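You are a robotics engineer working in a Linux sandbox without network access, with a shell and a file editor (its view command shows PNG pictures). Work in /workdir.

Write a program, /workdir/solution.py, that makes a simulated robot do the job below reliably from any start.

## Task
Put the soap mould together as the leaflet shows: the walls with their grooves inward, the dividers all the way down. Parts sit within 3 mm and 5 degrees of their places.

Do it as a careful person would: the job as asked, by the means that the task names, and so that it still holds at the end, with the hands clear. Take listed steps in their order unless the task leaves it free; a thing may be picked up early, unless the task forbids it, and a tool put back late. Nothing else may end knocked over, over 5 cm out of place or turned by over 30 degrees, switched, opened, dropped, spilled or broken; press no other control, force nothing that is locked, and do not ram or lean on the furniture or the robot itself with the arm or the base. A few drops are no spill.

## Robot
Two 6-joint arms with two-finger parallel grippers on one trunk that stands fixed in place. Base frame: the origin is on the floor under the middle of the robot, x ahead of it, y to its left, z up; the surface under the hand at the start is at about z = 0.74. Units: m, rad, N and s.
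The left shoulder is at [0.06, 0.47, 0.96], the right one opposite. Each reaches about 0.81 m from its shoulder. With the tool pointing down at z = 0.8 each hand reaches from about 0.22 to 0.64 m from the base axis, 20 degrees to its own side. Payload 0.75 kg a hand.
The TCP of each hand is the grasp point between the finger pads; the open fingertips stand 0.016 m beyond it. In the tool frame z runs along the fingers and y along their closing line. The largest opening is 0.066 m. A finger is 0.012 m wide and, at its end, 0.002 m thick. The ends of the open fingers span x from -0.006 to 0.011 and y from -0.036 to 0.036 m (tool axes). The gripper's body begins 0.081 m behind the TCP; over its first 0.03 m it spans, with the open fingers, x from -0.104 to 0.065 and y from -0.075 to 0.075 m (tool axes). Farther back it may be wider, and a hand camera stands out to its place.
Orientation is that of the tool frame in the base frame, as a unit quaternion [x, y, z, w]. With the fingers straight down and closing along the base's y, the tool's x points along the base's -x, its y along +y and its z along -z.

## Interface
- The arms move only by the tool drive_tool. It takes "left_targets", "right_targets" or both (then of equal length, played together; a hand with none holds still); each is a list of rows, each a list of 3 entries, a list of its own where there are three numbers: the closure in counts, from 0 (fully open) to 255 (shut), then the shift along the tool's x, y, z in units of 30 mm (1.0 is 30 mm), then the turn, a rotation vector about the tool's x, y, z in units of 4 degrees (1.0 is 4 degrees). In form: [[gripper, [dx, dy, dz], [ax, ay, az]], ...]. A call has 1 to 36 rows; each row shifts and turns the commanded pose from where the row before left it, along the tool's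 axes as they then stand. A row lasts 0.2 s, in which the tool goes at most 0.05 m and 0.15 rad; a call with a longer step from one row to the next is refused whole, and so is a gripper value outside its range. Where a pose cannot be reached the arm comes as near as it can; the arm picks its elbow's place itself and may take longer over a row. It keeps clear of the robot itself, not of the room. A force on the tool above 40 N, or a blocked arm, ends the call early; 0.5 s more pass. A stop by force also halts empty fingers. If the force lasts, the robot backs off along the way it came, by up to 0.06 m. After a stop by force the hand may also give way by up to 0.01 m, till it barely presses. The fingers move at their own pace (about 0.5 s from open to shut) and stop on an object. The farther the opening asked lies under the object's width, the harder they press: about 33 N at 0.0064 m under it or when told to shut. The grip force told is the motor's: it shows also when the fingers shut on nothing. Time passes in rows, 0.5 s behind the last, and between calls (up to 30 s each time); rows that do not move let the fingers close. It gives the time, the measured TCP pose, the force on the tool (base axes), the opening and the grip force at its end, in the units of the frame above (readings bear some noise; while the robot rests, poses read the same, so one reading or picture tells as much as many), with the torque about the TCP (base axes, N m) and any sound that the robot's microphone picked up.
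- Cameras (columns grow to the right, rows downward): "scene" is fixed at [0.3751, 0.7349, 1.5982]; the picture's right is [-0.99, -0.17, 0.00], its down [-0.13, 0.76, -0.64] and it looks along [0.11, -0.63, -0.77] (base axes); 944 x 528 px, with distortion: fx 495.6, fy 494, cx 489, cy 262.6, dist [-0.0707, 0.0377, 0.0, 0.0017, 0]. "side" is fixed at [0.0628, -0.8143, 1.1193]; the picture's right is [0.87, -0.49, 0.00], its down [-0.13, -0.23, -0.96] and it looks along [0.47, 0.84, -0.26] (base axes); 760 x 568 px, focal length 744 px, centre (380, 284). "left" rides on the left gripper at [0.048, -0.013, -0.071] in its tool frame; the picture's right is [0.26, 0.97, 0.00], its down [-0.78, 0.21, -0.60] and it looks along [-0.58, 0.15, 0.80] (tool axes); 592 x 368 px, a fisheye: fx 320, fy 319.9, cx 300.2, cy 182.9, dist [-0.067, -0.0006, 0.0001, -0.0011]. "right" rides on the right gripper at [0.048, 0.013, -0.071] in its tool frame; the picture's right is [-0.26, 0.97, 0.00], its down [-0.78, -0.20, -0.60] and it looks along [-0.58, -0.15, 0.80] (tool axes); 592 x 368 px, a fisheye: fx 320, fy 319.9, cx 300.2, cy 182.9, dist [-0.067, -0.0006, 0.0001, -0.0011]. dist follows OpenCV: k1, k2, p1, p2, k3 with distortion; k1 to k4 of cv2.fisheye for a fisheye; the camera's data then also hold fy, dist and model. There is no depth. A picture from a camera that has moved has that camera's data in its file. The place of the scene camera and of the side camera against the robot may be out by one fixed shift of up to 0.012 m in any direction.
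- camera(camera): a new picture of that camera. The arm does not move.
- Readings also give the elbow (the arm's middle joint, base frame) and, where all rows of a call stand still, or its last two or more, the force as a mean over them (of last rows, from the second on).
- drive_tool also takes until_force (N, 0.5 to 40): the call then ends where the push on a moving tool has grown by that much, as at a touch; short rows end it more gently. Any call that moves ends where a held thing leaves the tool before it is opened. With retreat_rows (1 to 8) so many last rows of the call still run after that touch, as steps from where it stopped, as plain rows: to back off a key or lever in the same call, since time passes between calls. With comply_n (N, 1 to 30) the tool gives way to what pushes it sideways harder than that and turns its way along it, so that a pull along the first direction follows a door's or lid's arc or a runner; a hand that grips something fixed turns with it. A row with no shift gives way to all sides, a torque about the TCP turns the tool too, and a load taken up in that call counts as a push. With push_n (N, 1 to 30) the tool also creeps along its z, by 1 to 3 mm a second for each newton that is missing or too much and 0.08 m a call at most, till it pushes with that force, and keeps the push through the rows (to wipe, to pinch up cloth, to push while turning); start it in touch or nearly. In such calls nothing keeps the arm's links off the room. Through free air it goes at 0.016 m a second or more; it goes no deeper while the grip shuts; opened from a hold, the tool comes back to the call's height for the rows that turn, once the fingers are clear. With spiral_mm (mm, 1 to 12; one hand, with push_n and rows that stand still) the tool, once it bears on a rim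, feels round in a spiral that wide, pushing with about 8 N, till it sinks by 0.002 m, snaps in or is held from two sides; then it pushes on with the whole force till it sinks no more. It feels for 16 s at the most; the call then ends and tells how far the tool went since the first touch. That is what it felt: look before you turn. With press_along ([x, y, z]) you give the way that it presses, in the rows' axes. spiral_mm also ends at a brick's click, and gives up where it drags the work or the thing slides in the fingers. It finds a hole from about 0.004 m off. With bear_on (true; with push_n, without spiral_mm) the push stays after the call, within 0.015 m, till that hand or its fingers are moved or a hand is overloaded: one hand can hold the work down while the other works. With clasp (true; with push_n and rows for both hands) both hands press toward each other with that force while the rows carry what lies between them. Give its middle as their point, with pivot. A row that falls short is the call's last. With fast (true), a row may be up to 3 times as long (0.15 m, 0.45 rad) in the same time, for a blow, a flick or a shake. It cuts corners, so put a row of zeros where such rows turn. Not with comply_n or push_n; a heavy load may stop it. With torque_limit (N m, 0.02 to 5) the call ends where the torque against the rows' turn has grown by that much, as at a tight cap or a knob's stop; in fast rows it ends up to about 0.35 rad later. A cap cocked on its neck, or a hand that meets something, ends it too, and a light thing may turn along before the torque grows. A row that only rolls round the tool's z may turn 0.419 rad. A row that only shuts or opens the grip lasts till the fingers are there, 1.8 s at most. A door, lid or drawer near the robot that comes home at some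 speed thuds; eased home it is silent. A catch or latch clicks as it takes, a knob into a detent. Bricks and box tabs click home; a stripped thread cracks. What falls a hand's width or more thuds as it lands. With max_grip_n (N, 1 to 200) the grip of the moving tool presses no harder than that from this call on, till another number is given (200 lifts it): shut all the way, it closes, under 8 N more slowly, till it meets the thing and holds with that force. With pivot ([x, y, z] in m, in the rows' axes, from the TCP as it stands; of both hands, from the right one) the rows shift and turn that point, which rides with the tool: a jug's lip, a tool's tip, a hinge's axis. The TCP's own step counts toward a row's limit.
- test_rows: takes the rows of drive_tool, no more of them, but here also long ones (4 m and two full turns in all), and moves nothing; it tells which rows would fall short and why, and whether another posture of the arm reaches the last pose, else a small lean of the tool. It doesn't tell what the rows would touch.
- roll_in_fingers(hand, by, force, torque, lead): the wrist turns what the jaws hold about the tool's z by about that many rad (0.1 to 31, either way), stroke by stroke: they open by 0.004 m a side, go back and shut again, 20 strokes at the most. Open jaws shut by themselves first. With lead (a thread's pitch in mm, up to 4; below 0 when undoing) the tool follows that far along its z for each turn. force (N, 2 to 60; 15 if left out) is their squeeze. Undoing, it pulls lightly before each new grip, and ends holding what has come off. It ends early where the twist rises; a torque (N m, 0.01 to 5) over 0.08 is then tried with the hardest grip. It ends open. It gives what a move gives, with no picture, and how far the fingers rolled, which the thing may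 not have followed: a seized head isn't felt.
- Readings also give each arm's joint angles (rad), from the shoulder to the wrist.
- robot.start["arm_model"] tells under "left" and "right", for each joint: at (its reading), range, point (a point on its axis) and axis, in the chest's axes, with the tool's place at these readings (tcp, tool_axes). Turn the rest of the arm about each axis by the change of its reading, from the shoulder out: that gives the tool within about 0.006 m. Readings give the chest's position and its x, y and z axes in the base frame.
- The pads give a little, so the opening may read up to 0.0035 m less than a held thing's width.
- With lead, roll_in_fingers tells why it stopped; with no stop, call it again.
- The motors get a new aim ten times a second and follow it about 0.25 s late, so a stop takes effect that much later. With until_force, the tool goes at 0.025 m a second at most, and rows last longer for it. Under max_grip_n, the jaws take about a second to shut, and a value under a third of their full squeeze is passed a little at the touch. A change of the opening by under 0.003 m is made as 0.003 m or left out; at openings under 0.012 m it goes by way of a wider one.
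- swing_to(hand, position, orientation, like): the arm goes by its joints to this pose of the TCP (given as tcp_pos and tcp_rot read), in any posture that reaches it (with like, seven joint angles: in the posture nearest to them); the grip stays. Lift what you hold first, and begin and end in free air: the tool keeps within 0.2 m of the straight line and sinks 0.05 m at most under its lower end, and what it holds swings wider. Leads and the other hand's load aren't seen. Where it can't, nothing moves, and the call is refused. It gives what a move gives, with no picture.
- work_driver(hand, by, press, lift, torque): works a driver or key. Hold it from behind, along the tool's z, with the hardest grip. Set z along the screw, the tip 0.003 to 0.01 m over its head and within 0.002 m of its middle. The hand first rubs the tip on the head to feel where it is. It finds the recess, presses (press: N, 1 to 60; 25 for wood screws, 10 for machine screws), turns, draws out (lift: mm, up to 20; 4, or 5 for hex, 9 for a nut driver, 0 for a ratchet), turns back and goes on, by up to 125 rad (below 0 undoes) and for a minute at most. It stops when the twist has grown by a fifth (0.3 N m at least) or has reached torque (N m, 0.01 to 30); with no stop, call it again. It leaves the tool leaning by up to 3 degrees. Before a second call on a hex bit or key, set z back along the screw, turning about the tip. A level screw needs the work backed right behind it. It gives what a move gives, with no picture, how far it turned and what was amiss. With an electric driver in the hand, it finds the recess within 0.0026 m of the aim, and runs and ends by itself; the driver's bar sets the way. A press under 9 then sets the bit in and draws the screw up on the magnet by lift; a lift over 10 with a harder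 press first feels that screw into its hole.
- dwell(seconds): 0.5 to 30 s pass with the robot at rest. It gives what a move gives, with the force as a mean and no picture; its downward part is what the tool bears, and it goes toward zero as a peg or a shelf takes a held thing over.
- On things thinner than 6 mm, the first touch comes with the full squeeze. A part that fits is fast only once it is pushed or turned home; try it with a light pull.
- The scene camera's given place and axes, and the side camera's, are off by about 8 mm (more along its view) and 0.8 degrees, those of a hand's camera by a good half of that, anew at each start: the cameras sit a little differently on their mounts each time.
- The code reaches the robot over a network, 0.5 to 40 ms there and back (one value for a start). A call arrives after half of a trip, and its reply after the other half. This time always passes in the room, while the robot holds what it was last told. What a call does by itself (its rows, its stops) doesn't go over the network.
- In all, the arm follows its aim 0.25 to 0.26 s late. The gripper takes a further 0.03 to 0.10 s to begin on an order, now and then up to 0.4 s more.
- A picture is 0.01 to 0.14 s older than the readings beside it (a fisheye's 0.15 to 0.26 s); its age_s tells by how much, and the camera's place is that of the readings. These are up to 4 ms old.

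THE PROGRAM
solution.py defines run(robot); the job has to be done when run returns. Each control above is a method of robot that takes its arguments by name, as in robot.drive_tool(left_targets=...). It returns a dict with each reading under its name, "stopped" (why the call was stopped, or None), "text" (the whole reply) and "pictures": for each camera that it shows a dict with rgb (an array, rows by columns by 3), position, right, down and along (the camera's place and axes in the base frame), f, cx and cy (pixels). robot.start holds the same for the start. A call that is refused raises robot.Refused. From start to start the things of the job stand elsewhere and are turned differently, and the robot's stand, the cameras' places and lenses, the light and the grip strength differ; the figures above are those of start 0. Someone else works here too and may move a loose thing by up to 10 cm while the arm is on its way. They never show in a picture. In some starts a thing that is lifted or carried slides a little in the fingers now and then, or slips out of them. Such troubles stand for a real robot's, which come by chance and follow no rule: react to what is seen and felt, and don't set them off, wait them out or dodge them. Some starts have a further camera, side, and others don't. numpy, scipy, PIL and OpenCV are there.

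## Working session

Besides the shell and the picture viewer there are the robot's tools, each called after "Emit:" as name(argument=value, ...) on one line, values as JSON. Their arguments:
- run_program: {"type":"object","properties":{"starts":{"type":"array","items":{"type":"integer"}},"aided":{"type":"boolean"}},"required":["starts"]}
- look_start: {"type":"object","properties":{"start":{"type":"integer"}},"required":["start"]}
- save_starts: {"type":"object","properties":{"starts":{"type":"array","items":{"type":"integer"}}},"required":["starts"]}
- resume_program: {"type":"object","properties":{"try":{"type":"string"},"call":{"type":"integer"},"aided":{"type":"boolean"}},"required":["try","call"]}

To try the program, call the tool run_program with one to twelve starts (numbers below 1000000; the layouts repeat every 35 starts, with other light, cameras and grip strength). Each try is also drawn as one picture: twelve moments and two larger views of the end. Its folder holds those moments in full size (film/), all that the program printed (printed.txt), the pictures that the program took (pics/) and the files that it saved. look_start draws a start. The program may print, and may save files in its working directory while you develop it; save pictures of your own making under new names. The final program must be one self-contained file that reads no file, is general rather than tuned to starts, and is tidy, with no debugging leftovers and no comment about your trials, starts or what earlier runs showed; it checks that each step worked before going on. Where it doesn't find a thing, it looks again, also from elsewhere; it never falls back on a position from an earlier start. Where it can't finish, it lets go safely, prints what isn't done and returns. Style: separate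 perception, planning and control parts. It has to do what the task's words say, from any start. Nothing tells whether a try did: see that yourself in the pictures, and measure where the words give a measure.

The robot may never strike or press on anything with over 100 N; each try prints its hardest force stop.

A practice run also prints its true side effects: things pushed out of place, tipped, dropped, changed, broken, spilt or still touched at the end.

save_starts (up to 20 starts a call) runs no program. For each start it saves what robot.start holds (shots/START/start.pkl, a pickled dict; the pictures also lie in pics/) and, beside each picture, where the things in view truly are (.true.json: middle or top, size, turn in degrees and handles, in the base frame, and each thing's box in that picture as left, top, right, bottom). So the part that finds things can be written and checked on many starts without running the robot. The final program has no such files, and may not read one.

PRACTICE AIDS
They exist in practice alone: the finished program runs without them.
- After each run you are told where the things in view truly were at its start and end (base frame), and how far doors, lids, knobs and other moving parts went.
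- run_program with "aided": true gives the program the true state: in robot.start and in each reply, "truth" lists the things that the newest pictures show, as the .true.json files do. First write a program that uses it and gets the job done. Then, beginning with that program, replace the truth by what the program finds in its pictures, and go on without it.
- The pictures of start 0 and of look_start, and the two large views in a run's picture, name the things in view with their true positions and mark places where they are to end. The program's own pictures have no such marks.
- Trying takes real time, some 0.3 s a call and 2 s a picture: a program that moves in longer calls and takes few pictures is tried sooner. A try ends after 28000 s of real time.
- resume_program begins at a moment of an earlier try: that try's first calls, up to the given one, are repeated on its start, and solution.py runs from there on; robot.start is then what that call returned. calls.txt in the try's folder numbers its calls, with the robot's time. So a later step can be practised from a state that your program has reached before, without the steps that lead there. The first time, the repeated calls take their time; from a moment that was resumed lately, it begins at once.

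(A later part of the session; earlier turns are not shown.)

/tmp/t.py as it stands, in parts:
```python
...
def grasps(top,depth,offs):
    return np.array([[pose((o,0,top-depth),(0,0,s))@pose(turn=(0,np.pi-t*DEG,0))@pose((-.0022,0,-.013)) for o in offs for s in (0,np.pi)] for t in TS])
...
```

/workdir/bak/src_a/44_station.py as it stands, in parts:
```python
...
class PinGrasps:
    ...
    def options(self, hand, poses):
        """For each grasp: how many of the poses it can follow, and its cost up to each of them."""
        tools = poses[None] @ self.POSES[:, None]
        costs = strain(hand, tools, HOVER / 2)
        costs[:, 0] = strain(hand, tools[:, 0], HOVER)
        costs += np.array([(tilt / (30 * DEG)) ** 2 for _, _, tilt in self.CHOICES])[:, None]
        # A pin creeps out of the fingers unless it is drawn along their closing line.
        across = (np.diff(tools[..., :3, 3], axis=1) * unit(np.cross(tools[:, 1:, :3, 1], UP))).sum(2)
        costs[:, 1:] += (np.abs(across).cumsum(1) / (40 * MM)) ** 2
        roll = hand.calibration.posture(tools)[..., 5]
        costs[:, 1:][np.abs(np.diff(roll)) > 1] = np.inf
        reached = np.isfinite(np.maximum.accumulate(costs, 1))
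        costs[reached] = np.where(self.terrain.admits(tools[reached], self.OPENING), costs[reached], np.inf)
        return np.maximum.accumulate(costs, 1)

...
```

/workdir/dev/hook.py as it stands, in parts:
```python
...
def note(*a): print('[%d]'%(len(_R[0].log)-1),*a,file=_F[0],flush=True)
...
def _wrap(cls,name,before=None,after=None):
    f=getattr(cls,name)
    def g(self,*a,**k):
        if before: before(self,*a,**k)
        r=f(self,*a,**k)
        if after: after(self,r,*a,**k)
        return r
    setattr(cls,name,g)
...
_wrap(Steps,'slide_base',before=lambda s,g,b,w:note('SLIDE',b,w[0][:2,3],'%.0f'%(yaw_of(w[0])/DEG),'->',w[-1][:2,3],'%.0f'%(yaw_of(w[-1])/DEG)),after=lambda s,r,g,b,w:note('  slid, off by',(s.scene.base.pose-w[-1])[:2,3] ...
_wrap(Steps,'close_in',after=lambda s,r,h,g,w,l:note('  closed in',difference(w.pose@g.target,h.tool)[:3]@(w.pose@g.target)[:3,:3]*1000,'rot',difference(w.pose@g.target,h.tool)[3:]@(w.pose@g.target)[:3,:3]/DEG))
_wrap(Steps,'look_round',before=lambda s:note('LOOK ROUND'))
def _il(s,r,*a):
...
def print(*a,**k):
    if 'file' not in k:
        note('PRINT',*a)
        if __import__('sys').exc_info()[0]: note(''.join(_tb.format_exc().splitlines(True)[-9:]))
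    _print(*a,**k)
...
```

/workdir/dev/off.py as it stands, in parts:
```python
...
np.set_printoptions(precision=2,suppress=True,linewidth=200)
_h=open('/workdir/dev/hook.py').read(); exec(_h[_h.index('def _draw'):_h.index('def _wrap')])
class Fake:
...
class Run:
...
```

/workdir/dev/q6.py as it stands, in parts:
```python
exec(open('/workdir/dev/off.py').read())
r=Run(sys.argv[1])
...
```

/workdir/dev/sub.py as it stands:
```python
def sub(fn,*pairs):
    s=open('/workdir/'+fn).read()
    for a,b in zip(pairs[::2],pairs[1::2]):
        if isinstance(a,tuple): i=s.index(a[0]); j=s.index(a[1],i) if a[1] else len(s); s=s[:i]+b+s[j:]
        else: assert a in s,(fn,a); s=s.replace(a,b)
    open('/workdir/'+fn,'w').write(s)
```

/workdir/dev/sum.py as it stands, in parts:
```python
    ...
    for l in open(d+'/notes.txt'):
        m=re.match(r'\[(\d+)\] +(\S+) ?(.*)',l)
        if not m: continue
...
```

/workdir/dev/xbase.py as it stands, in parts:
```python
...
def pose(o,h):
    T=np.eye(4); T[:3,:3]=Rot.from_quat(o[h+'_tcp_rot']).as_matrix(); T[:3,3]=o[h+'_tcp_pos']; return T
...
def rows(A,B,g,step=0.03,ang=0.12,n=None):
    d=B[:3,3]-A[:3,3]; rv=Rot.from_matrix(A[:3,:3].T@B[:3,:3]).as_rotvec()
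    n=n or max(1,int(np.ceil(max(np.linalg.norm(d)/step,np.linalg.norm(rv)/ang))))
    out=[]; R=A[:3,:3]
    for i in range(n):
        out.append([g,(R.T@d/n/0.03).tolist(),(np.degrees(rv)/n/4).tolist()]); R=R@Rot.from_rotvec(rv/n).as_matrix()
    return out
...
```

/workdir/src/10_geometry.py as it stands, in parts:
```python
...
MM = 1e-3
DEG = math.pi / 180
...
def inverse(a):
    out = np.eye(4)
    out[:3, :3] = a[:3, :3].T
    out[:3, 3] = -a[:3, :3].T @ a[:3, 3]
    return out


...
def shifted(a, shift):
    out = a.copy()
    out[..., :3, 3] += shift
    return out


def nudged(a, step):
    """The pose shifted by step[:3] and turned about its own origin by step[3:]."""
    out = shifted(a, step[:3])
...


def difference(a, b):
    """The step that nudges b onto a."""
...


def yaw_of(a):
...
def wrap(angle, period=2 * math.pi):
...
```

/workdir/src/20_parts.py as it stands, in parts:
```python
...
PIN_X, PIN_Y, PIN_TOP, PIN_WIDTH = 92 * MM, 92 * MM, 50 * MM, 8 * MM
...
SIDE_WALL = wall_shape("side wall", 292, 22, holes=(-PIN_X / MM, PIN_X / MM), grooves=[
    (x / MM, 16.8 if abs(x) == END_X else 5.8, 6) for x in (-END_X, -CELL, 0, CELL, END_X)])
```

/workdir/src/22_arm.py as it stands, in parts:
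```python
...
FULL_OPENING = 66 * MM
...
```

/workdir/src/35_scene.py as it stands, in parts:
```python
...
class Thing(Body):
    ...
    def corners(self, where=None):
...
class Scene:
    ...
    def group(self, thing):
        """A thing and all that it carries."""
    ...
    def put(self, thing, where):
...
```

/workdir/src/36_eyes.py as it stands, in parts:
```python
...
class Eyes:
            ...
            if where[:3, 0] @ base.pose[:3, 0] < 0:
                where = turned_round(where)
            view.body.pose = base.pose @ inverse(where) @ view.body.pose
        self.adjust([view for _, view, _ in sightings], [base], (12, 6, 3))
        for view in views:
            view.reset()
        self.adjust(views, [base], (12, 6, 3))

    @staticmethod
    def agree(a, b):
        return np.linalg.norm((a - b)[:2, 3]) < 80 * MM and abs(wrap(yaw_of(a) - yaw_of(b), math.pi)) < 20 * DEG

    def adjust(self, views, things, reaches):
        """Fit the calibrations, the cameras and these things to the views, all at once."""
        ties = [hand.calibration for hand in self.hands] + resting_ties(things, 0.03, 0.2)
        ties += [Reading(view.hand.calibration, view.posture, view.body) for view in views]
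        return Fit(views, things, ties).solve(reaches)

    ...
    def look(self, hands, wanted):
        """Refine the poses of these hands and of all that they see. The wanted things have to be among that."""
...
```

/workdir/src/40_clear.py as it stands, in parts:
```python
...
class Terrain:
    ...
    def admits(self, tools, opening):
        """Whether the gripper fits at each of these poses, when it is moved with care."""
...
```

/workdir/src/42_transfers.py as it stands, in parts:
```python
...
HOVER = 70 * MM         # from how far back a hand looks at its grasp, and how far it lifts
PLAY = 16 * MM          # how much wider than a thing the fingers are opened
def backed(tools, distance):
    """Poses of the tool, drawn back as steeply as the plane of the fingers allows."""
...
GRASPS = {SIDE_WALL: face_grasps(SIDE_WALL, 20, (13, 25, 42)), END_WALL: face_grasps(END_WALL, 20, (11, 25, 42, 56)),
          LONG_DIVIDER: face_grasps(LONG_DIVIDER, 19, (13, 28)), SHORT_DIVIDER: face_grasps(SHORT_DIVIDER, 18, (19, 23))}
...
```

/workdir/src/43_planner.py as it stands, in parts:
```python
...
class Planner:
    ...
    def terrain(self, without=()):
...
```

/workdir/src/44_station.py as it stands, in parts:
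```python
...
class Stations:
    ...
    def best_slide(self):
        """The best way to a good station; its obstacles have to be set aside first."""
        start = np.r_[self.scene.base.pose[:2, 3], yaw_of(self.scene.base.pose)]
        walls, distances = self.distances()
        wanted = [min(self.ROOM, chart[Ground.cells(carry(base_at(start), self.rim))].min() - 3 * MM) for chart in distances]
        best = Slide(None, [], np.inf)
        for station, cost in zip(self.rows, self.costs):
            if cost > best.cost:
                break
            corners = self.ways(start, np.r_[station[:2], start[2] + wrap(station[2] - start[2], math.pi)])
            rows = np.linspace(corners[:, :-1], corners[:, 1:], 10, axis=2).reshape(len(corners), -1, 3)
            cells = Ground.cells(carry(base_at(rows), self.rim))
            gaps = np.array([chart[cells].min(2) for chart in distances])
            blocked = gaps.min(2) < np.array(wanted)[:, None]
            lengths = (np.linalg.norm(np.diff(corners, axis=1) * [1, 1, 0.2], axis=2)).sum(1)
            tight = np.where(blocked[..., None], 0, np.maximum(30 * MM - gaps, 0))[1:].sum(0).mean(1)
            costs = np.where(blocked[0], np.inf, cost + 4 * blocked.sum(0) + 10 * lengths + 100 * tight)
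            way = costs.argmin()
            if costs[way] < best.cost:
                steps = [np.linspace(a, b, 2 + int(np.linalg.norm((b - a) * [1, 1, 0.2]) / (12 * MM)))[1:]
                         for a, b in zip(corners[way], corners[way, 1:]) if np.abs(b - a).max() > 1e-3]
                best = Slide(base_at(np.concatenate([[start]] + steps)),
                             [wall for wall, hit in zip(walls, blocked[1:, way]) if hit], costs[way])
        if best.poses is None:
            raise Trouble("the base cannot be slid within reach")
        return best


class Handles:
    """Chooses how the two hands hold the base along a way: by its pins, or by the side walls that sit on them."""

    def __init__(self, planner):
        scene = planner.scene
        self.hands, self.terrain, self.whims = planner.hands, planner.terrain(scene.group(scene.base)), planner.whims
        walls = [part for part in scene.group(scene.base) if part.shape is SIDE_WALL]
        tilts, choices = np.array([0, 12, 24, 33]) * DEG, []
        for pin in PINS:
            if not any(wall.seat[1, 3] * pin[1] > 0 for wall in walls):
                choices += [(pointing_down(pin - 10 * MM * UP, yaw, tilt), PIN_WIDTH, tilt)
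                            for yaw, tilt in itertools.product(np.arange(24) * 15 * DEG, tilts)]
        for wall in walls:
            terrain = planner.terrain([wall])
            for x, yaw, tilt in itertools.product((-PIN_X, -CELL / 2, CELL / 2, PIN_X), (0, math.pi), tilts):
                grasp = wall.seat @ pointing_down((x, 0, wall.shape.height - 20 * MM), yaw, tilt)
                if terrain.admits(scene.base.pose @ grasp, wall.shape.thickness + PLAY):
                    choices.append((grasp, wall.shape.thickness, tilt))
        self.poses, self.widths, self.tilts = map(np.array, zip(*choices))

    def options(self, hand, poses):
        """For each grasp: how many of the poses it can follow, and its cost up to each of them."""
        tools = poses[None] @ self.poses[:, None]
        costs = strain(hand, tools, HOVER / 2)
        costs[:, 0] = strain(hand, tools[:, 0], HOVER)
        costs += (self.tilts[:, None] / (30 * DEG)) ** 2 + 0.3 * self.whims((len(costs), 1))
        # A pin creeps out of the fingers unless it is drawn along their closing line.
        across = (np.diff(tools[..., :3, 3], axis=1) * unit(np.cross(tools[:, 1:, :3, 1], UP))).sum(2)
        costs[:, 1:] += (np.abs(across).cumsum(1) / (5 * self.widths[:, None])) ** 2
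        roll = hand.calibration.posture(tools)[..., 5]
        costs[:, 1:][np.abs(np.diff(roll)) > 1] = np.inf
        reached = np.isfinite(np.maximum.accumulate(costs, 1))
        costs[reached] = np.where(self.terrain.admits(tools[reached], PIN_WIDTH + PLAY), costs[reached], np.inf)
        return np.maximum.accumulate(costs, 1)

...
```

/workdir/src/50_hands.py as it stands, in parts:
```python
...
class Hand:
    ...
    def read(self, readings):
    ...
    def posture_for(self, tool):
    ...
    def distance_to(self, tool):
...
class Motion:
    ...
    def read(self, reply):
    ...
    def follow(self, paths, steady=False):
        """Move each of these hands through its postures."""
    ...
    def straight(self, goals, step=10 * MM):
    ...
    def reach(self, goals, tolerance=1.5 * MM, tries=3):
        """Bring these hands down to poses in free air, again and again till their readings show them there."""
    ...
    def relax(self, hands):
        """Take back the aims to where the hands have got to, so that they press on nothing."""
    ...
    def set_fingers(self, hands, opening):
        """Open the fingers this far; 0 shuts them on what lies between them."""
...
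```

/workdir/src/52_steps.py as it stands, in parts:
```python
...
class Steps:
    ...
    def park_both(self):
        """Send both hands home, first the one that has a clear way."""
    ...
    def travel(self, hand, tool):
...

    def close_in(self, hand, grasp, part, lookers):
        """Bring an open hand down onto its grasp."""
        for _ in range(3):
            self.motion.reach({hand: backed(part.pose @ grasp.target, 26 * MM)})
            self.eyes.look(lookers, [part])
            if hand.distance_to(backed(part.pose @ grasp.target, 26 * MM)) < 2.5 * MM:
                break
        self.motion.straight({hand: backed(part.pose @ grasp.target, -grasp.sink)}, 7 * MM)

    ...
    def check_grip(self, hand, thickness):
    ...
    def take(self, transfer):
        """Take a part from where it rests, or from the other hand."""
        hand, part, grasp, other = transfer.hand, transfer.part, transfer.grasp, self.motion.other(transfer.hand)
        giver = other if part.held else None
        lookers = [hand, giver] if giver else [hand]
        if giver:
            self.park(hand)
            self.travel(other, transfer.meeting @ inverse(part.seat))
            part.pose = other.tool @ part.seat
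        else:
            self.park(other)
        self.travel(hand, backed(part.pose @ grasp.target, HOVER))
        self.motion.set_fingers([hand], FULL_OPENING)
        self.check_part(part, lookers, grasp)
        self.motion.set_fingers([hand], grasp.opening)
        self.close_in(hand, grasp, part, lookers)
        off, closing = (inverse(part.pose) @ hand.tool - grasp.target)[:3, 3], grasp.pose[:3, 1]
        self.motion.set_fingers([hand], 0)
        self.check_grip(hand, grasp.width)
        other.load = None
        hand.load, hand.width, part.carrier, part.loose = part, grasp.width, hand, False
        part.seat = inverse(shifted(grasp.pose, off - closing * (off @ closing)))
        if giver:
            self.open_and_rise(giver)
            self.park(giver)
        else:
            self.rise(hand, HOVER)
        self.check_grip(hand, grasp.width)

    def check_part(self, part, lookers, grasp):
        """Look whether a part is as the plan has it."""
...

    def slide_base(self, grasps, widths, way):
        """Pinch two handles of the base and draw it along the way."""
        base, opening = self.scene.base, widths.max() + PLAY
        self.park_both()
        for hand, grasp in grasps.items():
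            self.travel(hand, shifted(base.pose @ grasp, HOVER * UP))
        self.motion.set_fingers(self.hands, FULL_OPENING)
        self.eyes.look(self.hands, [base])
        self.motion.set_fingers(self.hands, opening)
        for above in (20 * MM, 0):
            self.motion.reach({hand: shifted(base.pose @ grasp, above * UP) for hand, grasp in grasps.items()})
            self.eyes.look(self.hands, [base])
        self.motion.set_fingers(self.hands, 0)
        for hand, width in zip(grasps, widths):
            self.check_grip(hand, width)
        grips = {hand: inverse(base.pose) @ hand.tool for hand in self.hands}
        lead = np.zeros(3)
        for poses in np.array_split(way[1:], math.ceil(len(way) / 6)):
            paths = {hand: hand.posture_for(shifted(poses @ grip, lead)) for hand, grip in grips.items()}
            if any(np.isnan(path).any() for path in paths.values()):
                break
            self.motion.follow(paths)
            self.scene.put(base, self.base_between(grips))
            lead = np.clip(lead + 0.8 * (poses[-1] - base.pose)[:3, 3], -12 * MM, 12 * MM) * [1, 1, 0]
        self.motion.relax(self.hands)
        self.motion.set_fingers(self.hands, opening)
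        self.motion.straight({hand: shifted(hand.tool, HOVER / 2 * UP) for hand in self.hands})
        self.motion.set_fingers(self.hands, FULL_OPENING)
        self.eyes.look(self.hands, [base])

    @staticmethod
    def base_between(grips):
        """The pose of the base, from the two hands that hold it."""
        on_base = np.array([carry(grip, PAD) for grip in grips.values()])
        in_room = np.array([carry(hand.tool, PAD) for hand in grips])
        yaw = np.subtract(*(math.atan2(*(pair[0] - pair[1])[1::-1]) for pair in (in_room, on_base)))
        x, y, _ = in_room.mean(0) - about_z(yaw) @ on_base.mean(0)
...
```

```bash
cd /workdir; cat > /tmp/e1.py <<'EOF'
exec(open('/workdir/dev/sub.py').read())
sub('src/52_steps.py',
('    def close_in(self','    @staticmethod\n    def grips'),
'''    def close_in(self, targets, thing, lookers, sink=0.0):
        """Bring open hands down onto their targets, which are poses in the thing's frame."""
        def tools(back):
            return {hand: backed(thing.pose @ target, back) for hand, target in targets.items()}

        for _ in range(3):
            self.motion.reach(tools(26 * MM))
            self.eyes.look(lookers, [thing])
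            if all(hand.distance_to(tool) < 2.5 * MM for hand, tool in tools(26 * MM).items()):
                break
        self.motion.straight(tools(-sink), 7 * MM)

''',
'self.close_in(hand, grasp, part, lookers)','self.close_in({hand: grasp.target}, part, lookers, grasp.sink)',
('    def slide_base(self','    @staticmethod\n    def base_between'),
'''    def slide_base(self, grasps, widths, way):
        """Pinch two handles of the base, draw it along the way and let go."""
        base = self.scene.base
        self.park_both()
        for hand, grasp in grasps.items():
            self.travel(hand, backed(base.pose @ grasp, HOVER))
        self.motion.set_fingers(self.hands, FULL_OPENING)
        self.eyes.look(self.hands, [base])
        self.motion.set_fingers(self.hands, Handles.OPENING)
        self.close_in(grasps, base, self.hands)
        self.motion.set_fingers(self.hands, 0)
        for hand, width in zip(grasps, widths):
            self.check_grip(hand, width)
        self.draw_base(way)
        self.motion.relax(self.hands)
        self.motion.set_fingers(self.hands, Handles.OPENING)
        self.motion.straight({hand: backed(hand.tool, HOVER / 2) for hand in self.hands})
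        self.motion.set_fingers(self.hands, FULL_OPENING)
        self.eyes.look(self.hands, [base])

    def draw_base(self, way):
        """The soft arms trail and sag, so they are sent ahead of the base, and higher if they bear down on it."""
        base = self.scene.base
        grips = {hand: inverse(base.pose) @ hand.tool for hand in self.hands}
        leads = {hand: np.array([0, 0, 3 * MM]) for hand in self.hands}
        for poses in np.array_split(way[1:], math.ceil(len(way) / 4)):
            paths = {hand: hand.posture_for(shifted(poses @ grips[hand], leads[hand])) for hand in self.hands}
            if any(np.isnan(path).any() for path in paths.values()):
                break
            self.motion.follow(paths)
            self.scene.put(base, self.base_between(grips))
            for hand, lead in leads.items():
                lead += np.r_[0.6 * (poses[-1] - base.pose)[:2, 3], 0.6 * MM * (hand.force[2] + 2)]
                lead[:] = np.clip(lead, np.array([-12, -12, 0]) * MM, 12 * MM)

''')
sub('src/44_station.py',
'''or by the side walls that sit on them."""

''','''or by the side walls that sit on them."""

    OPENING = SIDE_WALL.thickness + PLAY

''',
'terrain.admits(scene.base.pose @ grasp, wall.shape.thickness + PLAY)','terrain.admits(scene.base.pose @ grasp, self.OPENING)',
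'self.terrain.admits(tools[reached], PIN_WIDTH + PLAY)','self.terrain.admits(tools[reached], self.OPENING)',
'''            tight = np.where(''','''            # Far out only the two near pins are in reach, and by these the base is hard to turn.
            far_turns = (np.abs(np.diff(rows[..., 2])) * np.maximum(rows[:, 1:, 0] - 0.45, 0)).sum(1)
            tight = np.where(''',
'10 * lengths + 100 * tight)','10 * lengths + 30 * far_turns + 100 * tight)')
sub('dev/hook.py',
("_wrap(Steps,'close_in'","_wrap(Steps,'look_round'"),
"""_wrap(Steps,'close_in',after=lambda s,r,T,w,l,sink=0:[note('  closed in',difference(w.pose@g,h.tool)[:3]@(w.pose@g)[:3,:3]*1000,'rot',difference(w.pose@g,h.tool)[3:]@(w.pose@g)[:3,:3]/DEG) for h,g in T.items()])
""")
EOF
python3 /tmp/e1.py; cat src/35_scene.py src/36_eyes.py
```

```text
# ============================================================================
# Perception: what is known of the room
# ============================================================================

class Thing(Body):
    """A thing of the job. It stands on the table, lies anyhow, or is at 'seat' in its carrier: the rack, the base or a hand."""

    def __init__(self, shape):
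        super().__init__(np.eye(4), shape)
        self.carrier = self.seat = None
        self.place = None               # the place of the mould that it fills
        self.loose = False              # it lies anyhow
        self.lost = False               # the last look round did not show it

    def release(self):
        self.carrier = self.seat = self.place = None
        self.loose = True

    def __str__(self):
        return self.shape.name

    @property
    def held(self):
        return self.carrier is not None and not isinstance(self.carrier, Thing)

    @property
    def by_edges(self):
        """Whether the hand that holds it has it by its top and foot instead of its faces."""
        return abs(self.seat[1, 1]) < 0.7

    def corners(self, where=None):
        return carry(self.pose if where is None else where, lattice(*self.shape.bounds, 1.0))


class Scene:
    """The things of the job, and what else was seen of the table."""

    SEATED = np.array([3.5, 3.5, 2.5]) * MM     # how far off its seat a part may seem: along, across and upward

    def __init__(self):
        self.forget()

    def forget(self):
        self.base, self.rack = Thing(BASE), Thing(RACK)
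        self.parts = [Thing(place.shape) for place in PLACES]
        self.things = [self.base, self.rack] + self.parts
        dividers = [part for part in self.parts if part.shape.colour == PLASTIC]
        for part, (_, seat) in zip(dividers, RACK_SEATS):
            part.carrier, part.seat = self.rack, seat
        self.floor = np.zeros(Ground.SHAPE, bool)       # where the table top is known to be
        self.tall = np.zeros(Ground.SHAPE, np.float32)  # the height of things that are not of the job

    def group(self, thing):
        """A thing and all that it carries."""
        return [thing] + [part for part in self.parts if part.carrier is thing]

    def standing(self):
        return [thing for thing in self.things if thing.carrier is None]

    def put(self, thing, where):
        thing.pose = where.copy()
        for part in self.group(thing)[1:]:
            part.pose = where @ part.seat

    def settle(self, part):
        """Note whether a loose part is in fact seated in the mould, or stands on the table."""
        ends, filled = part.shape.bounds * [1, 0, 0], [other.place for other in self.parts]
        for place in [place for place in PLACES if place.shape is part.shape and place not in filled]:
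            for seat in place.seats:
                off = inverse(self.base.pose @ seat) @ part.pose
                if (np.abs(carry(off, ends) - ends) < self.SEATED).all() and off[2, 2] > math.cos(6 * DEG):
                    part.carrier, part.seat, part.place, part.loose = self.base, seat, place, False
        if part.pose[2, 2] > math.cos(5 * DEG) and (carry(part.pose, ends)[:, 2] < TABLE_Z + 3 * MM).all():
            part.loose = False

    def chart_table(self, views):
        """Note the bare table. Any wide patch on it that no thing explains is taken to rise steeply from its front."""
        colours, trust = map(np.array, zip(*(Ground.seen_at(view, 0.0) for view in views)))
        self.floor = (colours[..., TABLE] * trust).sum(0) > 0.35 * trust.sum(0)
        for thing in self.things:
            if not thing.held:
                self.floor |= Ground.outline(thing.corners(), 12 * MM)
        x, y = np.moveaxis(Ground.POINTS, -1, 0)
        patches = np.uint8(~self.floor & (x > 0.3) & (np.abs(y) < 0.56))
        patches = cv2.morphologyEx(patches, cv2.MORPH_OPEN, np.ones((19, 19)))
        self.floor |= (patches == 0) & (ndimage.uniform_filter(np.float32(self.floor), 25) > 0.6)
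        self.tall = np.float32(patches * np.minimum(0.02 + 2.5 * Ground.STEP * patches.cumsum(0), 0.29))


def table_tie(thing, sideways, turn):
    level = flat_pose(*thing.pose[:2, 3], TABLE_Z, yaw_of(thing.pose))
    return Tie(None, thing, level, [sideways, sideways, 0.3 * MM, 0.1 * DEG, 0.05 * DEG, turn])


def seat_tie(part):
    """A part sits in the rack or the mould with some play."""
    if part.carrier.shape is RACK:
        return Tie(part.carrier, part, part.seat, [8 * MM, 0.7 * MM, 0.4 * MM, 3 * DEG, 0.2 * DEG, 0.7 * DEG])
    return Tie(part.carrier, part, part.seat, [0.4 * MM, 0.5 * MM, 0.3 * MM, 1 * DEG, 0.1 * DEG, 0.3 * DEG])


def grip_tie(tool, part, seat, by_edges=False):
    """A held part lies flat between the pads, but may slide and swing there."""
    if by_edges:
        return Tie(tool, part, seat, [3 * MM, 3 * MM, 0.8 * MM, 3 * DEG, 0.8 * DEG, 3 * DEG])
    return Tie(tool, part, seat, [3 * MM, 0.8 * MM, 3 * MM, 1 * DEG, 3 * DEG, 0.8 * DEG])


def resting_tie(thing, sideways, turn):
    if thing.loose:
        return Tie(None, thing, thing.pose, [sideways] * 3 + [2 * turn, turn, turn])
    return table_tie(thing, sideways, turn) if thing.carrier is None else seat_tie(thing)


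def resting_ties(things, sideways=3 * MM, turn=1.5 * DEG):
    return [resting_tie(thing, sideways, turn) for thing in things]


def turned_round(where):
    return where @ pose(turn=(0, 0, math.pi))


def groove_contrast(views, wall, where):
    """How much the top of a wall changes in colour where, at this pose, it should have its grooves."""
    total = weight = 0.0
    points = carry(where, wall.shape.notches[:, None] + np.array([-9, -1, 0, 1, 9])[:, None] * [MM, 0, 0])
    for view in views:
        picture, places = view.picture, view.project(points)
        trust = (picture.lens.inside(places, 2) & (pixels_at(picture.blind, places) == 0)).all(1) \
            * np.minimum(np.linalg.norm(places[:, 0] - places[:, -1], axis=1), 30) ** 2
        colours = pixels_at(picture.rgb, places)
        beside = colours[:, [0, -1]].mean(1)
        trust *= pixels_at(picture.colours[..., WALL], places)[:, [0, -1]].min(1)
        total += trust @ (np.linalg.norm(colours[:, 1:-1].mean(1) - beside, axis=1) / (np.linalg.norm(beside, axis=1) + 20))
        weight += trust.sum()
    return total / (weight + 20)


def faces_wrong_way(views, wall):
    return groove_contrast(views, wall, turned_round(wall.pose)) > groove_contrast(views, wall, wall.pose) + 0.02


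class Trial:
    """A thing and its load, fitted to the views from one pose. The scene is left as it was."""

    def __init__(self, finder, thing, where, loose):
        scene, views, self.loose = finder.scene, finder.views, loose
        before, group = (thing.pose, thing.loose, thing.carrier), scene.group(thing)
        scene.put(thing, where)
        thing.loose, thing.carrier = loose, None
        cameras = [Tie(None, view.body, view.body.pose, [1.2 * MM] * 3 + [0.25 * DEG] * 3) for view in views]
        fit = Fit(views, group, resting_ties(group, 20 * MM, 8 * DEG) + cameras, finder.found).solve((9, 4))
        if thing.shape.colour == WALL and not loose and faces_wrong_way(views, thing):
            thing.pose = turned_round(thing.pose)
        found, total = fit.solve((2.5,)).support(group)
        self.merit, self.share = found - 0.6 * (total - found), found / (total + 20)
        self.pose, self.shown = thing.pose.copy(), [member for member in group[1:] if fit.share([member]) > 0.55]
        for tie in cameras:
            tie.b.pose = tie.relative
        scene.put(thing, before[0])
        thing.loose, thing.carrier = before[1:]

    def worth(self):
        return self.merit


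class Finder:
    """Finds the things on the table in a set of views whose cameras are well known."""

    PLAIN, SURE, LIKELY = 0.75, 0.68, 0.55      # shares of a thing's edges that have to show

    def __init__(self, scene, views):
        self.scene, self.views = scene, views
        self.found, self.charts = [], {}

    def upright_poses(self, thing):
        """Where the pictures suggest that a thing might stand on the table, best first."""
        shape, group = thing.shape, self.scene.group(thing)
        colours = tuple({member.shape.colour for member in group})
        if (shape, colours) not in self.charts:
            heights = (4 * MM, 24 * MM) if shape.colour == BOARD else (6 * MM, 40 * MM)
            self.charts[shape, colours] = evidence(self.views, list(colours), heights)
        chart = self.charts[shape, colours].copy()
        for other in self.found:
            chart[Ground.outline(other.corners(), 2 * MM)] = -0.5
        poses = [where for score, where in rectangles(chart, shape.length, shape.thickness, 4) if score > 0.2]
        return [way for where in poses for way in ([where, turned_round(where)] if len(group) > 1 else [where])]

    def seats(self, part):
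        """The free seats for a part near to where it was last."""
        poses = [self.scene.rack.pose @ seat for shape, seat in RACK_SEATS if shape is part.shape]
        poses += [self.scene.base.pose @ place.seats[0] for place in PLACES if place.shape is part.shape]
        return [where for where in poses if np.linalg.norm((where - part.pose)[:2, 3]) < 70 * MM and all(
            np.linalg.norm((where - other.pose)[:2, 3]) > 20 * MM for other in self.found if other.shape is part.shape)]

    def trials(self, thing):
        """Fits of a thing from all poses worth trying, the likelier kinds first."""
        if thing in self.scene.parts:
            yield from (Trial(self, thing, where, True) for where in self.seats(thing))
        if thing.shape.colour != PLASTIC:
            yield from (Trial(self, thing, where, False) for where in self.upright_poses(thing))
        if thing in self.scene.parts and self.scene.floor.any():
            haze = Haze(self.views, thing.shape.colour, self.found, self.scene.floor, thing.pose[:3, 3])
            poses = haze.poses(thing.shape, 8)
            for pair in zip(poses[::2], poses[1::2]):
                yield max((Trial(self, thing, where, True) for where in pair), key=Trial.worth)

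    def accept(self, thing, trial):
        self.scene.put(thing, trial.pose)
        self.found += [thing] + trial.shown
        thing.release()
        thing.loose = trial.loose
        if thing.loose:
            self.scene.settle(thing)

    def confirm(self, thing):
        """Look whether a thing still is where it was."""
        trial = Trial(self, thing, thing.pose, thing.loose)
        if trial.share >= self.SURE:
            self.accept(thing, trial)

    def polished(self, thing, best):
        """Try poses round the best fit of a loose part, in case that has caught on the wrong edges."""
        random, middle = np.random.default_rng(0), pose(thing.shape.bounds.mean(0))
        for _ in range(16):
            if best.share < self.PLAIN:
                step = pose(random.normal(size=3) * [8 * MM, 3 * MM, 5 * MM], random.normal(size=3) * [14 * DEG, 3 * DEG, 3 * DEG])
                best = max(best, Trial(self, thing, best.pose @ middle @ step @ inverse(middle), True), key=Trial.worth)
        return best

    def find(self, thing):
        """Look for a thing wherever it might be."""
        best = None
        for trial in self.trials(thing):
            best = max(best or trial, trial, key=Trial.worth)
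            if best.share >= self.PLAIN:
                break
        if best is not None and best.loose:
            best = self.polished(thing, best)
        if best is not None and best.share >= self.LIKELY:
            if best.loose and thing.shape.colour == WALL and best.pose[:3, 0] @ thing.pose[:3, 0] < 0:
                best.pose = best.pose @ pose((0, 0, thing.shape.height), (0, math.pi, 0))    # it looks the same so
            self.accept(thing, best)

    def missing(self):
        return [thing for thing in self.scene.things if not thing.held and thing not in self.found]

    def find_missing(self):
        """Look for what has not been found yet; what a lost thing carries is lost with it."""
        for thing in self.scene.things:
            if thing in self.missing() and thing.carrier not in self.missing():
                self.find(thing)
# ============================================================================
# Perception: looking with the hands' cameras
# ============================================================================

class HandView(View):
    """A picture from a hand's camera. Its body is the tool, as it stood then."""

    def __init__(self, hand, picture, arms):
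        super().__init__(picture, Body(hand.tool), hand.calibration.mount)
        self.hand = hand
        self.arms = arms        # the posture and the opening of each hand

    @property
    def posture(self):
        return self.arms[self.hand][0]

    def hide_arms(self, more=()):
        pieces = list(more)
        for hand, (posture, opening) in self.arms.items():
            gripper = fingers(between(BLADE, 7), opening) + fingers(between(KNUCKLE, 5), opening)
            gripper += [] if hand is self.hand else GRIPPER_POINTS
            tool = hand.calibration.tool(posture)
            pieces += hand.calibration.links(posture) + [carry(tool, points) for points in gripper]
        self.hide(pieces)

    def reset(self, more=()):
        """Place the camera by the calibration alone."""
        self.mount, self.body.pose = self.hand.calibration.mount, self.hand.calibration.tool(self.posture)
        self.hide_arms(more)

    def tie(self):
        return Tie(None, self.body, self.hand.calibration.tool(self.posture), [1.5 * MM] * 3 + [0.25 * DEG] * 3)


class Eyes:
    """Takes pictures and keeps the scene and the hands' true poses up to date from them."""

    def __init__(self, robot, hands, scene):
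        self.robot, self.hands, self.scene = robot, hands, scene
        self.latest = {}        # each hand's last picture
        self.calibrated = False

    def views(self, hands):
        """A picture from each of these hands, once the arms have come to rest."""
        readings = self.robot.dwell(seconds=0.6)
        for hand in self.hands:
            hand.read(readings)
        views = []
        for hand in hands:
            data = self.robot.camera(camera=hand.name)["pictures"][hand.name]
            picture = Picture(data, self.latest[hand].cast if hand in self.latest else None)
            self.latest[hand] = picture
            views.append(HandView(hand, picture, {other: (other.posture, other.opening) for other in self.hands}))
        return views

    def calibrate(self, views):
        """Find the arms' errors from the base, which is sought in each picture by itself."""
        self.scene.forget()
        for hand in self.hands:
            hand.calibration.forget()
        sightings = []
        for view in views:
            view.reset()
            score, where = rectangles(evidence([view], [BOARD], [BASE_TOP]), BASE.length, BASE.thickness, 1)[0]
            if score > 0.35:
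                base = Body(where, BASE)
                ties = [table_tie(base, 0.05, 0.5), Tie(None, view.body, view.body.pose, [6 * MM] * 3 + [3 * DEG] * 3)]
                found, total = Fit([view], [base], ties).solve((24, 12, 6, 3)).support([base])
                if found > max(50, 0.65 * total):
                    sightings.append((found, view, base.pose))
        base = self.scene.base
        sightings = max(([other for other in sightings if self.agree(one[2], other[2])] for one in sightings),
                        key=lambda agreeing: sum(found ** 2 for found, _, _ in agreeing), default=[])
        if {view.hand for _, view, _ in sightings} != set(self.hands):
            raise Trouble("the base was not seen by both hands")
        base.pose = max(sightings, key=lambda sighting: sighting[0])[2].copy()
        for _, view, where in sightings:
            if where[:3, 0] @ base.pose[:3, 0] < 0:
                where = turned_round(where)
            view.body.pose = base.pose @ inverse(where) @ view.body.pose
        self.adjust([view for _, view, _ in sightings], [base], (12, 6, 3))
        for view in views:
            view.reset()
        self.adjust(views, [base], (12, 6, 3))

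    @staticmethod
    def agree(a, b):
        return np.linalg.norm((a - b)[:2, 3]) < 80 * MM and abs(wrap(yaw_of(a) - yaw_of(b), math.pi)) < 20 * DEG

    def adjust(self, views, things, reaches):
        """Fit the calibrations, the cameras and these things to the views, all at once."""
        ties = [hand.calibration for hand in self.hands] + resting_ties(things, 0.03, 0.2)
        ties += [Reading(view.hand.calibration, view.posture, view.body) for view in views]
        return Fit(views, things, ties).solve(reaches)

    def survey(self, views):
        """Find all things in these views of the whole table. Returns those that were not found."""
        scene, first = self.scene, not self.calibrated
        if first:
            self.calibrate(views)
        else:
            for view in views:
                view.reset([hand.load.corners(hand.calibration.tool(posture) @ hand.load.seat)
                            for hand, (posture, _) in view.arms.items() if hand.load is not None])
        finder = Finder(scene, views)
        for thing in [scene.base] if first else scene.standing():
            finder.confirm(thing)
        finder.find_missing()
        if first and finder.found:
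            self.adjust(views, finder.found, (8, 4, 2.5))
            finder.find_missing()
        if first and not finder.missing():
            for hand in self.hands:
                hand.calibration.find_fingertips([view.picture for view in views if view.hand is hand])
            self.calibrated = True
        if not finder.missing():
            scene.chart_table(views)
        for thing in scene.things:
            thing.lost = thing in finder.missing()
        return finder.missing()

    def fit(self, views, groups):
        resting = [thing for thing in self.scene.things if not thing.held]
        ties, loads = resting_ties(resting) + [view.tie() for view in views], []
        for view in views:
            load = view.hand.load
            if load is not None:
                loads.append(load)
                load.pose = view.body.pose @ load.seat
                ties.append(grip_tie(view.body, load, load.seat, load.by_edges))
        return Fit(views, resting + loads, ties).solve_warily(groups)

    def find_swing(self, fit, view):
        """Whether a hand's load has swung about the line between the pads; if so, its seat is put right."""
        load, seen, best = view.hand.load, view.hand.load.pose, fit.share([view.hand.load]) + 0.15
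        others, seat, swung = [body for body in fit.bodies if body is not load], load.seat, False
        for angle in np.array([-9, 9, -18, 18, -28, 28, -40, 40, -52, 52]) * DEG:
            tried = pose(PAD, (0, angle, 0)) @ pose(-PAD) @ seat
            load.pose = view.body.pose @ tried
            tie = grip_tie(None, load, load.pose, load.by_edges)
            share = Fit(fit.views, [load], [tie], others).solve((20, 10, 5, 2.5)).share([load])
            if share > best:
                best, swung, load.seat = share, True, inverse(view.body.pose) @ load.pose
        load.pose = seen
        return swung

    def look(self, hands, wanted):
        """Refine the poses of these hands and of all that they see. The wanted things have to be among that."""
        views, groups = self.views(hands), [self.scene.group(thing) for thing in wanted]
        for view in views:
            view.hide_arms()
        fit = self.fit(views, groups)
        for view in views:
            if view.hand.load in wanted and fit.share([view.hand.load]) < 0.5 and self.find_swing(fit, view):
                fit = self.fit(views, groups)
        for group in groups:
            if fit.share(group) < 0.4:
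                raise Trouble(f"the {group[0]} is not where it was")
        for view in views:
            view.hand.correction = difference(view.body.pose, view.hand.calibration.tool(view.posture))
            if view.hand.load is not None:
                view.hand.load.seat = inverse(view.body.pose) @ view.hand.load.pose
        return fit
```

```bash
cd /workdir; cat dev/off.py; sed -n '/^class Fit/,$p' src/32_fitting.py; grep -E "TAKE" -A1 runs/022_start30/notes.txt | cut -c1-110 | head -40
```

```text
# offline access to logged tries, with the present sources
import glob,pickle,sys,os
for _f in sorted(glob.glob('/workdir/src/*.py')): exec(compile(open(_f).read(),_f,'exec'))
np.set_printoptions(precision=2,suppress=True,linewidth=200)
_h=open('/workdir/dev/hook.py').read(); exec(_h[_h.index('def _draw'):_h.index('def _wrap')])
class Fake:
    class Refused(Exception): pass
    def __init__(s,L,n): s.L=L; s.n=n; s.start=L[0][2]
    def __getattr__(s,name):
        def f(**k):
            s.n+=1; assert s.L[s.n][0]==name,(s.n,name,s.L[s.n][0]); return s.L[s.n][2]
        return f
class Run:
    def __init__(s,name):
        if name.isdigit(): name=os.path.basename(sorted(glob.glob('/workdir/runs/*_start'+name))[-1])
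        s.name=name; s.dir='/workdir/runs/'+name; s.L=pickle.load(open(s.dir+'/log.pkl','rb')); s.S=pickle.load(open(s.dir+'/states.pkl','rb'))
        for _,_,o in s.L:
            for d in (o.get('pictures') or {}).values():
                if isinstance(d['rgb'],bytes): d['rgb']=cv2.imdecode(np.frombuffer(d['rgb'],np.uint8),1)
    def steps(s,n):
        S=s.S[n]; r=Fake(s.L,n); st=Steps(r); sc=st.scene
        for t,d in zip(sc.things,S['things']):
            vars(t).update({k:copy.copy(v) for k,v in d.items()}); c=d['carrier']
            t.carrier=None if c is None else st.hands[c[1]] if c[0]=='h' else sc.things[c[1]]
            if c and c[0]=='h': t.carrier.load=t
            t.place=None if d['place'] is None else PLACES[d['place']]
            if t.place: t.seat=min(t.place.seats,key=lambda q:np.abs(q-t.seat).sum())
        m=max(i for i in range(n+1) if 'left_tcp_pos' in s.L[i][2])
        for h,d in zip(st.hands,S['hands']):
            h.calibration.offsets,h.calibration.mount=d['offsets'].copy(),d['mount'].copy()
            for k in('correction','aim','lags','ways','closure','width'): setattr(h,k,copy.copy(d.get(k,0)))
            h.read(s.L[m][2])
            if d['cast'] is not None: st.eyes.latest[h]=Picture(s.L[0][2]['pictures'][h.name],d['cast'])
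        st.eyes.calibrated=S['calibrated']; sc.floor=np.unpackbits(S['floor']).reshape(-1)[:sc.floor.size].reshape(sc.floor.shape)>0; sc.tall=np.float32(S['tall'])/800
        st.robot=r; return st
    def look(s,n):
        """steps, lookers, wanted: ready for eyes.look"""
        st=s.steps(n); S=s.S[n]; st.robot.n=n-len(S['lookers'])-1
        return st,[st.hands[i] for i in S['lookers']],[st.scene.things[i] for i in S['wanted']]
    def survey(s,n):
        """steps, views"""
        st=s.steps(n); views=[]; k=n
        while len(views)<s.S[n]['count']:
            if s.L[k][0]=='dwell':
                c=[]
                while s.L[k+1+len(c)][0]=='camera': c.append(st.hands[s.L[k+1+len(c)][1]['camera']=='right'])
                views=[(k,c)]*len(c)+views
            k-=1
        out=[]
        for k in sorted({k for k,_ in views}):
            st.robot.n=k-1; out+=st.eyes.views(dict(views)[k])
        m=max(i for i in range(n+1) if 'left_tcp_pos' in s.L[i][2]); st.motion.read(s.L[m][2])
        return st,out
    def truth(s,n):
        while 'truth' not in s.L[n][2]: n-=1
        return s.L[n][2]['truth']
def show(fit,name='m',scale=1.2,cols=2,views=None):
    T=[_draw(v,e,scale) for v,e in zip(fit.views,fit.edges) if views is None or v in views]
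    while len(T)%cols: T.append(T[0]*0)
    cv2.imwrite('/workdir/v/%s.png'%name,np.vstack([np.hstack(T[i:i+cols]) for i in range(0,len(T),cols)])[:,:,::-1])
class Fit:
    """The poses of bodies and cameras that best explain some pictures, given the ties."""

    def __init__(self, views, bodies, ties, others=()):
        self.views, self.bodies, self.ties, self.others = list(views), list(bodies), list(ties), list(others)
        self.free = list(dict.fromkeys(unknown for tie in self.ties for unknown, _ in tie.terms()[1]))
        self.edges, self.information = [], None

    def columns(self, unknown):
        start = sum(other.size for other in self.free[:self.free.index(unknown)])
        return slice(start, start + unknown.size)

    def equations(self, tolerance, assume_seen=False):
        size = sum(unknown.size for unknown in self.free)
        information, pull = np.zeros((size, size)), np.zeros(size)
        for tie in self.ties:
            error, slopes = tie.terms()
            rows = np.zeros((len(error), size))
            for body, slope in slopes:
                rows[:, self.columns(body)] = slope
            information += rows.T @ rows
            pull += rows.T @ error
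        for edges in self.edges:
            if not len(edges):
                continue
            miss, sure = (np.zeros(len(edges)), np.ones(len(edges))) if assume_seen else edges.misses(tolerance)
            by_body, by_camera = edges.slopes()
            rows = np.zeros((len(edges), size))
            for body in self.bodies:
                if body in self.free:
                    mine = edges.of([body])
                    rows[mine, self.columns(body)] = by_body[mine]
            if edges.view.body in self.free:
                rows[:, self.columns(edges.view.body)] += by_camera
            weighted = rows.T * edges.weights(sure, tolerance, np.linalg.norm(by_body[:, :3], axis=1))
            information += weighted @ rows
            pull += weighted @ miss
        return information, pull

    def solve(self, reaches=(12, 6, 3)):
        """Search within each of these distances (pixels) in turn, and settle on what was found."""
        for reach in reaches:
            step = Edges.STEP * (1.5 if reach > 6 else 1)
            self.edges = [Edges(view, self.bodies, self.others, step).search(reach) for view in self.views]
            for tolerance in np.geomspace(reach * 0.6, max(0.8, reach * 0.15), 5):
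                self.information, pull = self.equations(tolerance)
                change = -np.linalg.solve(self.information, pull)
                for unknown in self.free:
                    unknown.nudge(change[self.columns(unknown)])
        return self

    def support(self, bodies):
        """How many edge points of these bodies were found where they belong, and how many should show."""
        found = total = 0
        for edges in filter(len, self.edges):
            mine = edges.of(bodies)
            miss, sure = edges.misses(1.0)
            found += int(((sure > 0.4) & (np.abs(miss) < 1.2) & mine).sum())
            total += int(mine.sum())
        return found, total

    def share(self, bodies):
        found, total = self.support(bodies)
        return found / (total + 15)

    def solve_warily(self, wanted):
        """Search nearby; a wider search may go astray, so it counts only if it explains the wanted groups much better."""
        start = [body.pose for body in self.free]
        near = min(map(self.solve((8, 4, 2.5)).share, wanted))
        if near < 0.7:
            kept, edges, information = [body.pose for body in self.free], self.edges, self.information
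            self.move_to(start)
            if min(map(self.solve((22, 11, 5, 2.5)).share, wanted)) < near + 0.12:
                self.move_to(kept)
                self.edges, self.information = edges, information
        return self

    def move_to(self, poses):
        for body, where in zip(self.free, poses):
            body.pose = where

    def spread(self, body, reference, points):
        """The uncertainty of points of a body against another body, along the latter's axes: n x 3."""
        covariance = np.linalg.inv(self.information)
        out = []
        for point in carry(body.pose, points):
            rows = np.zeros((3, len(covariance)))
            for which, sign in ((body, 1), (reference, -1)):
                if which in self.free:
                    rows[:, self.columns(which)] = sign * np.c_[np.eye(3), -skew(point - which.pose[:3, 3])]
            rows = reference.pose[:3, :3].T @ rows
            out.append(np.sqrt(np.diag(rows @ covariance @ rows.T)))
        return np.array(out)


[63] TAKE left side wall 0 c1.7 off-13 tilt5 lean0
[67]   look side  179/192 corr l[-0.4 -0.  -0.2]
--
[99] TAKE left side wall 1 c3.2 off13 tilt-10 lean0
[103]   look side  193/208 corr l[-0.3 -0.5 -0.4]
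--
[139] TAKE left end wall 3 c1.4 off11 tilt-0 lean0
[144]   look end w 118/186 corr l[ 0.6 -0.  -1.2]
--
[186] TAKE left end wall 2 c2.7 off-11 tilt10 lean0
[190]   look end w 130/130 corr l[ 0.4 -0.  -1.4]
--
[232] TAKE right long divider 4 c2.5 off-13 tilt5 lean0
[236]   look long  159/215 corr r[-0.2  0.8 -0.6]
--
[277] TAKE right short divider 7 c2.2 off-19 tilt5 lean0
[281]   look short 140/162 corr r[ 0.2  1.3 -1. ]
--
[315] TAKE right short divider 6 c2.6 off-19 tilt5 lean0
[320]   look short 140/149 corr r[ 0.3 -0.3 -0.8]
--
[353] TAKE right short divider 5 c3.4 off-19 tilt15 lean0
[358]   look short 138/155 corr r[-0.1  0.5 -0.7]
```

```bash
cd /workdir; cat > dev/q7.py <<'EOF'
# a part is not where the program believes: does the first look notice?
exec(open('/workdir/dev/off.py').read())
import re
rng=np.random.default_rng(1); tally={}
for name in sys.argv[1].split(','):
    r=Run(name); lines=open(r.dir+'/notes.txt').read().split('\n')
    looks=[int(re.match(r'\[(\d+)\]',lines[i+1]).group(1)) for i,l in enumerate(lines) if ' TAKE ' in l and 'look' in lines[i+1]]
    for n in looks[:6]:
        st,hands,wanted=r.look(n); st.eyes.look(hands,wanted); true=wanted[0].corners()
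        for k in range(8):
            st,hands,wanted=r.look(n); p=wanted[0]; mover=p.carrier or p
            d=rng.uniform(10,100)*MM; a=yaw_of(p.pose)+(rng.normal()*0.12+math.pi*(k%2) if k<5 else rng.uniform(0,7))
            st.scene.put(mover,nudged(mover.pose,np.r_[d*math.cos(a),d*math.sin(a),0,0,0,rng.normal()*1.5*DEG]))
            try:
                st.check_part(p,hands,GRASPS[p.shape].grasp(0)); e=np.abs(p.corners()-true).max()/MM; res='ok' if e<3 else 'MISSED'
                if e>=3: print(name,n,p,'moved %.0f'%(d/MM),'dir %.0f'%(wrap(a-yaw_of(p.pose))/DEG),'err %.0f'%e,flush=True)
            except Trouble as t: res='raised'
            tally[res]=tally.get(res,0)+1
print(tally)
EOF
time python3 dev/q7.py 022_start30,022_start31,022_start0
```

```text
022_start30 67 side wall moved 56 dir 5 err 54
022_start30 67 side wall moved 84 dir 4 err 86
022_start30 67 side wall moved 40 dir -1 err 42
022_start30 103 side wall moved 35 dir -179 err 35
022_start30 103 side wall moved 20 dir -8 err 23
022_start30 103 side wall moved 65 dir -176 err 64
022_start30 144 end wall moved 27 dir -175 err 28
022_start30 144 end wall moved 17 dir -7 err 18
022_start30 144 end wall moved 11 dir 2 err 14
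022_start30 190 end wall moved 48 dir 5 err 45
022_start30 190 end wall moved 71 dir 178 err 68
022_start30 190 end wall moved 90 dir -3 err 85
022_start30 190 end wall moved 16 dir 5 err 18
022_start30 190 end wall moved 26 dir 159 err 29
022_start30 190 end wall moved 34 dir 169 err 38
022_start30 236 long divider moved 32 dir 0 err 37
022_start30 236 long divider moved 70 dir -176 err 63
022_start31 118 side wall moved 81 dir -3 err 80
022_start31 118 side wall moved 57 dir -178 err 58
022_start31 118 side wall moved 46 dir -4 err 46
022_start31 118 side wall moved 21 dir -165 err 13
022_start31 154 side wall moved 99 dir 2 err 100
022_start31 154 side wall moved 68 dir -180 err 62
022_start31 154 side wall moved 55 dir 2 err 56
022_start31 196 end wall moved 12 dir 8 err 15
022_start31 196 end wall moved 53 dir 180 err 48
022_start31 196 end wall moved 61 dir 1 err 54
022_start31 196 end wall moved 64 dir 2 err 56
022_start31 233 end wall moved 71 dir -8 err 65
022_start31 233 end wall moved 23 dir 5 err 24
022_start31 233 end wall moved 22 dir 175 err 17
022_start31 233 end wall moved 27 dir 4 err 24
022_start31 271 long divider moved 18 dir -8 err 18
022_start31 271 long divider moved 34 dir -179 err 31
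022_start31 271 long divider moved 13 dir 177 err 18
022_start31 271 long divider moved 24 dir -1 err 25
022_start31 271 long divider moved 52 dir -6 err 49
022_start31 271 long divider moved 12 dir -29 err 7
022_start31 321 short divider moved 18 dir -7 err 19
022_start31 321 short divider moved 40 dir -179 err 38
022_start31 321 short divider moved 41 dir -6 err 38
022_start31 321 short divider moved 20 dir -5 err 18
022_start0 65 side wall moved 68 dir 173 err 60
022_start0 65 side wall moved 78 dir 4 err 76
022_start0 65 side wall moved 35 dir 174 err 35
022_start0 65 side wall moved 55 dir -3 err 55
022_start0 103 side wall moved 16 dir 174 err 12
022_start0 103 side wall moved 22 dir -10 err 23
022_start0 148 end wall moved 85 dir 4 err 81
022_start0 148 end wall moved 92 dir 0 err 89
022_start0 148 end wall moved 26 dir -166 err 21
022_start0 189 end wall moved 83 dir 2 err 81
022_start0 189 end wall moved 24 dir -175 err 21
022_start0 189 end wall moved 67 dir -2 err 63
022_start0 189 end wall moved 28 dir 169 err 27
022_start0 238 long divider moved 65 dir 2 err 55
022_start0 238 long divider moved 53 dir -180 err 46
022_start0 238 long divider moved 36 dir 0 err 34
022_start0 275 short divider moved 25 dir 6 err 22
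022_start0 275 short divider moved 18 dir 173 err 17
{'MISSED': 60, 'raised': 84}
real	0m59.162s
user	1m29.527s
sys	0m0.388s
```

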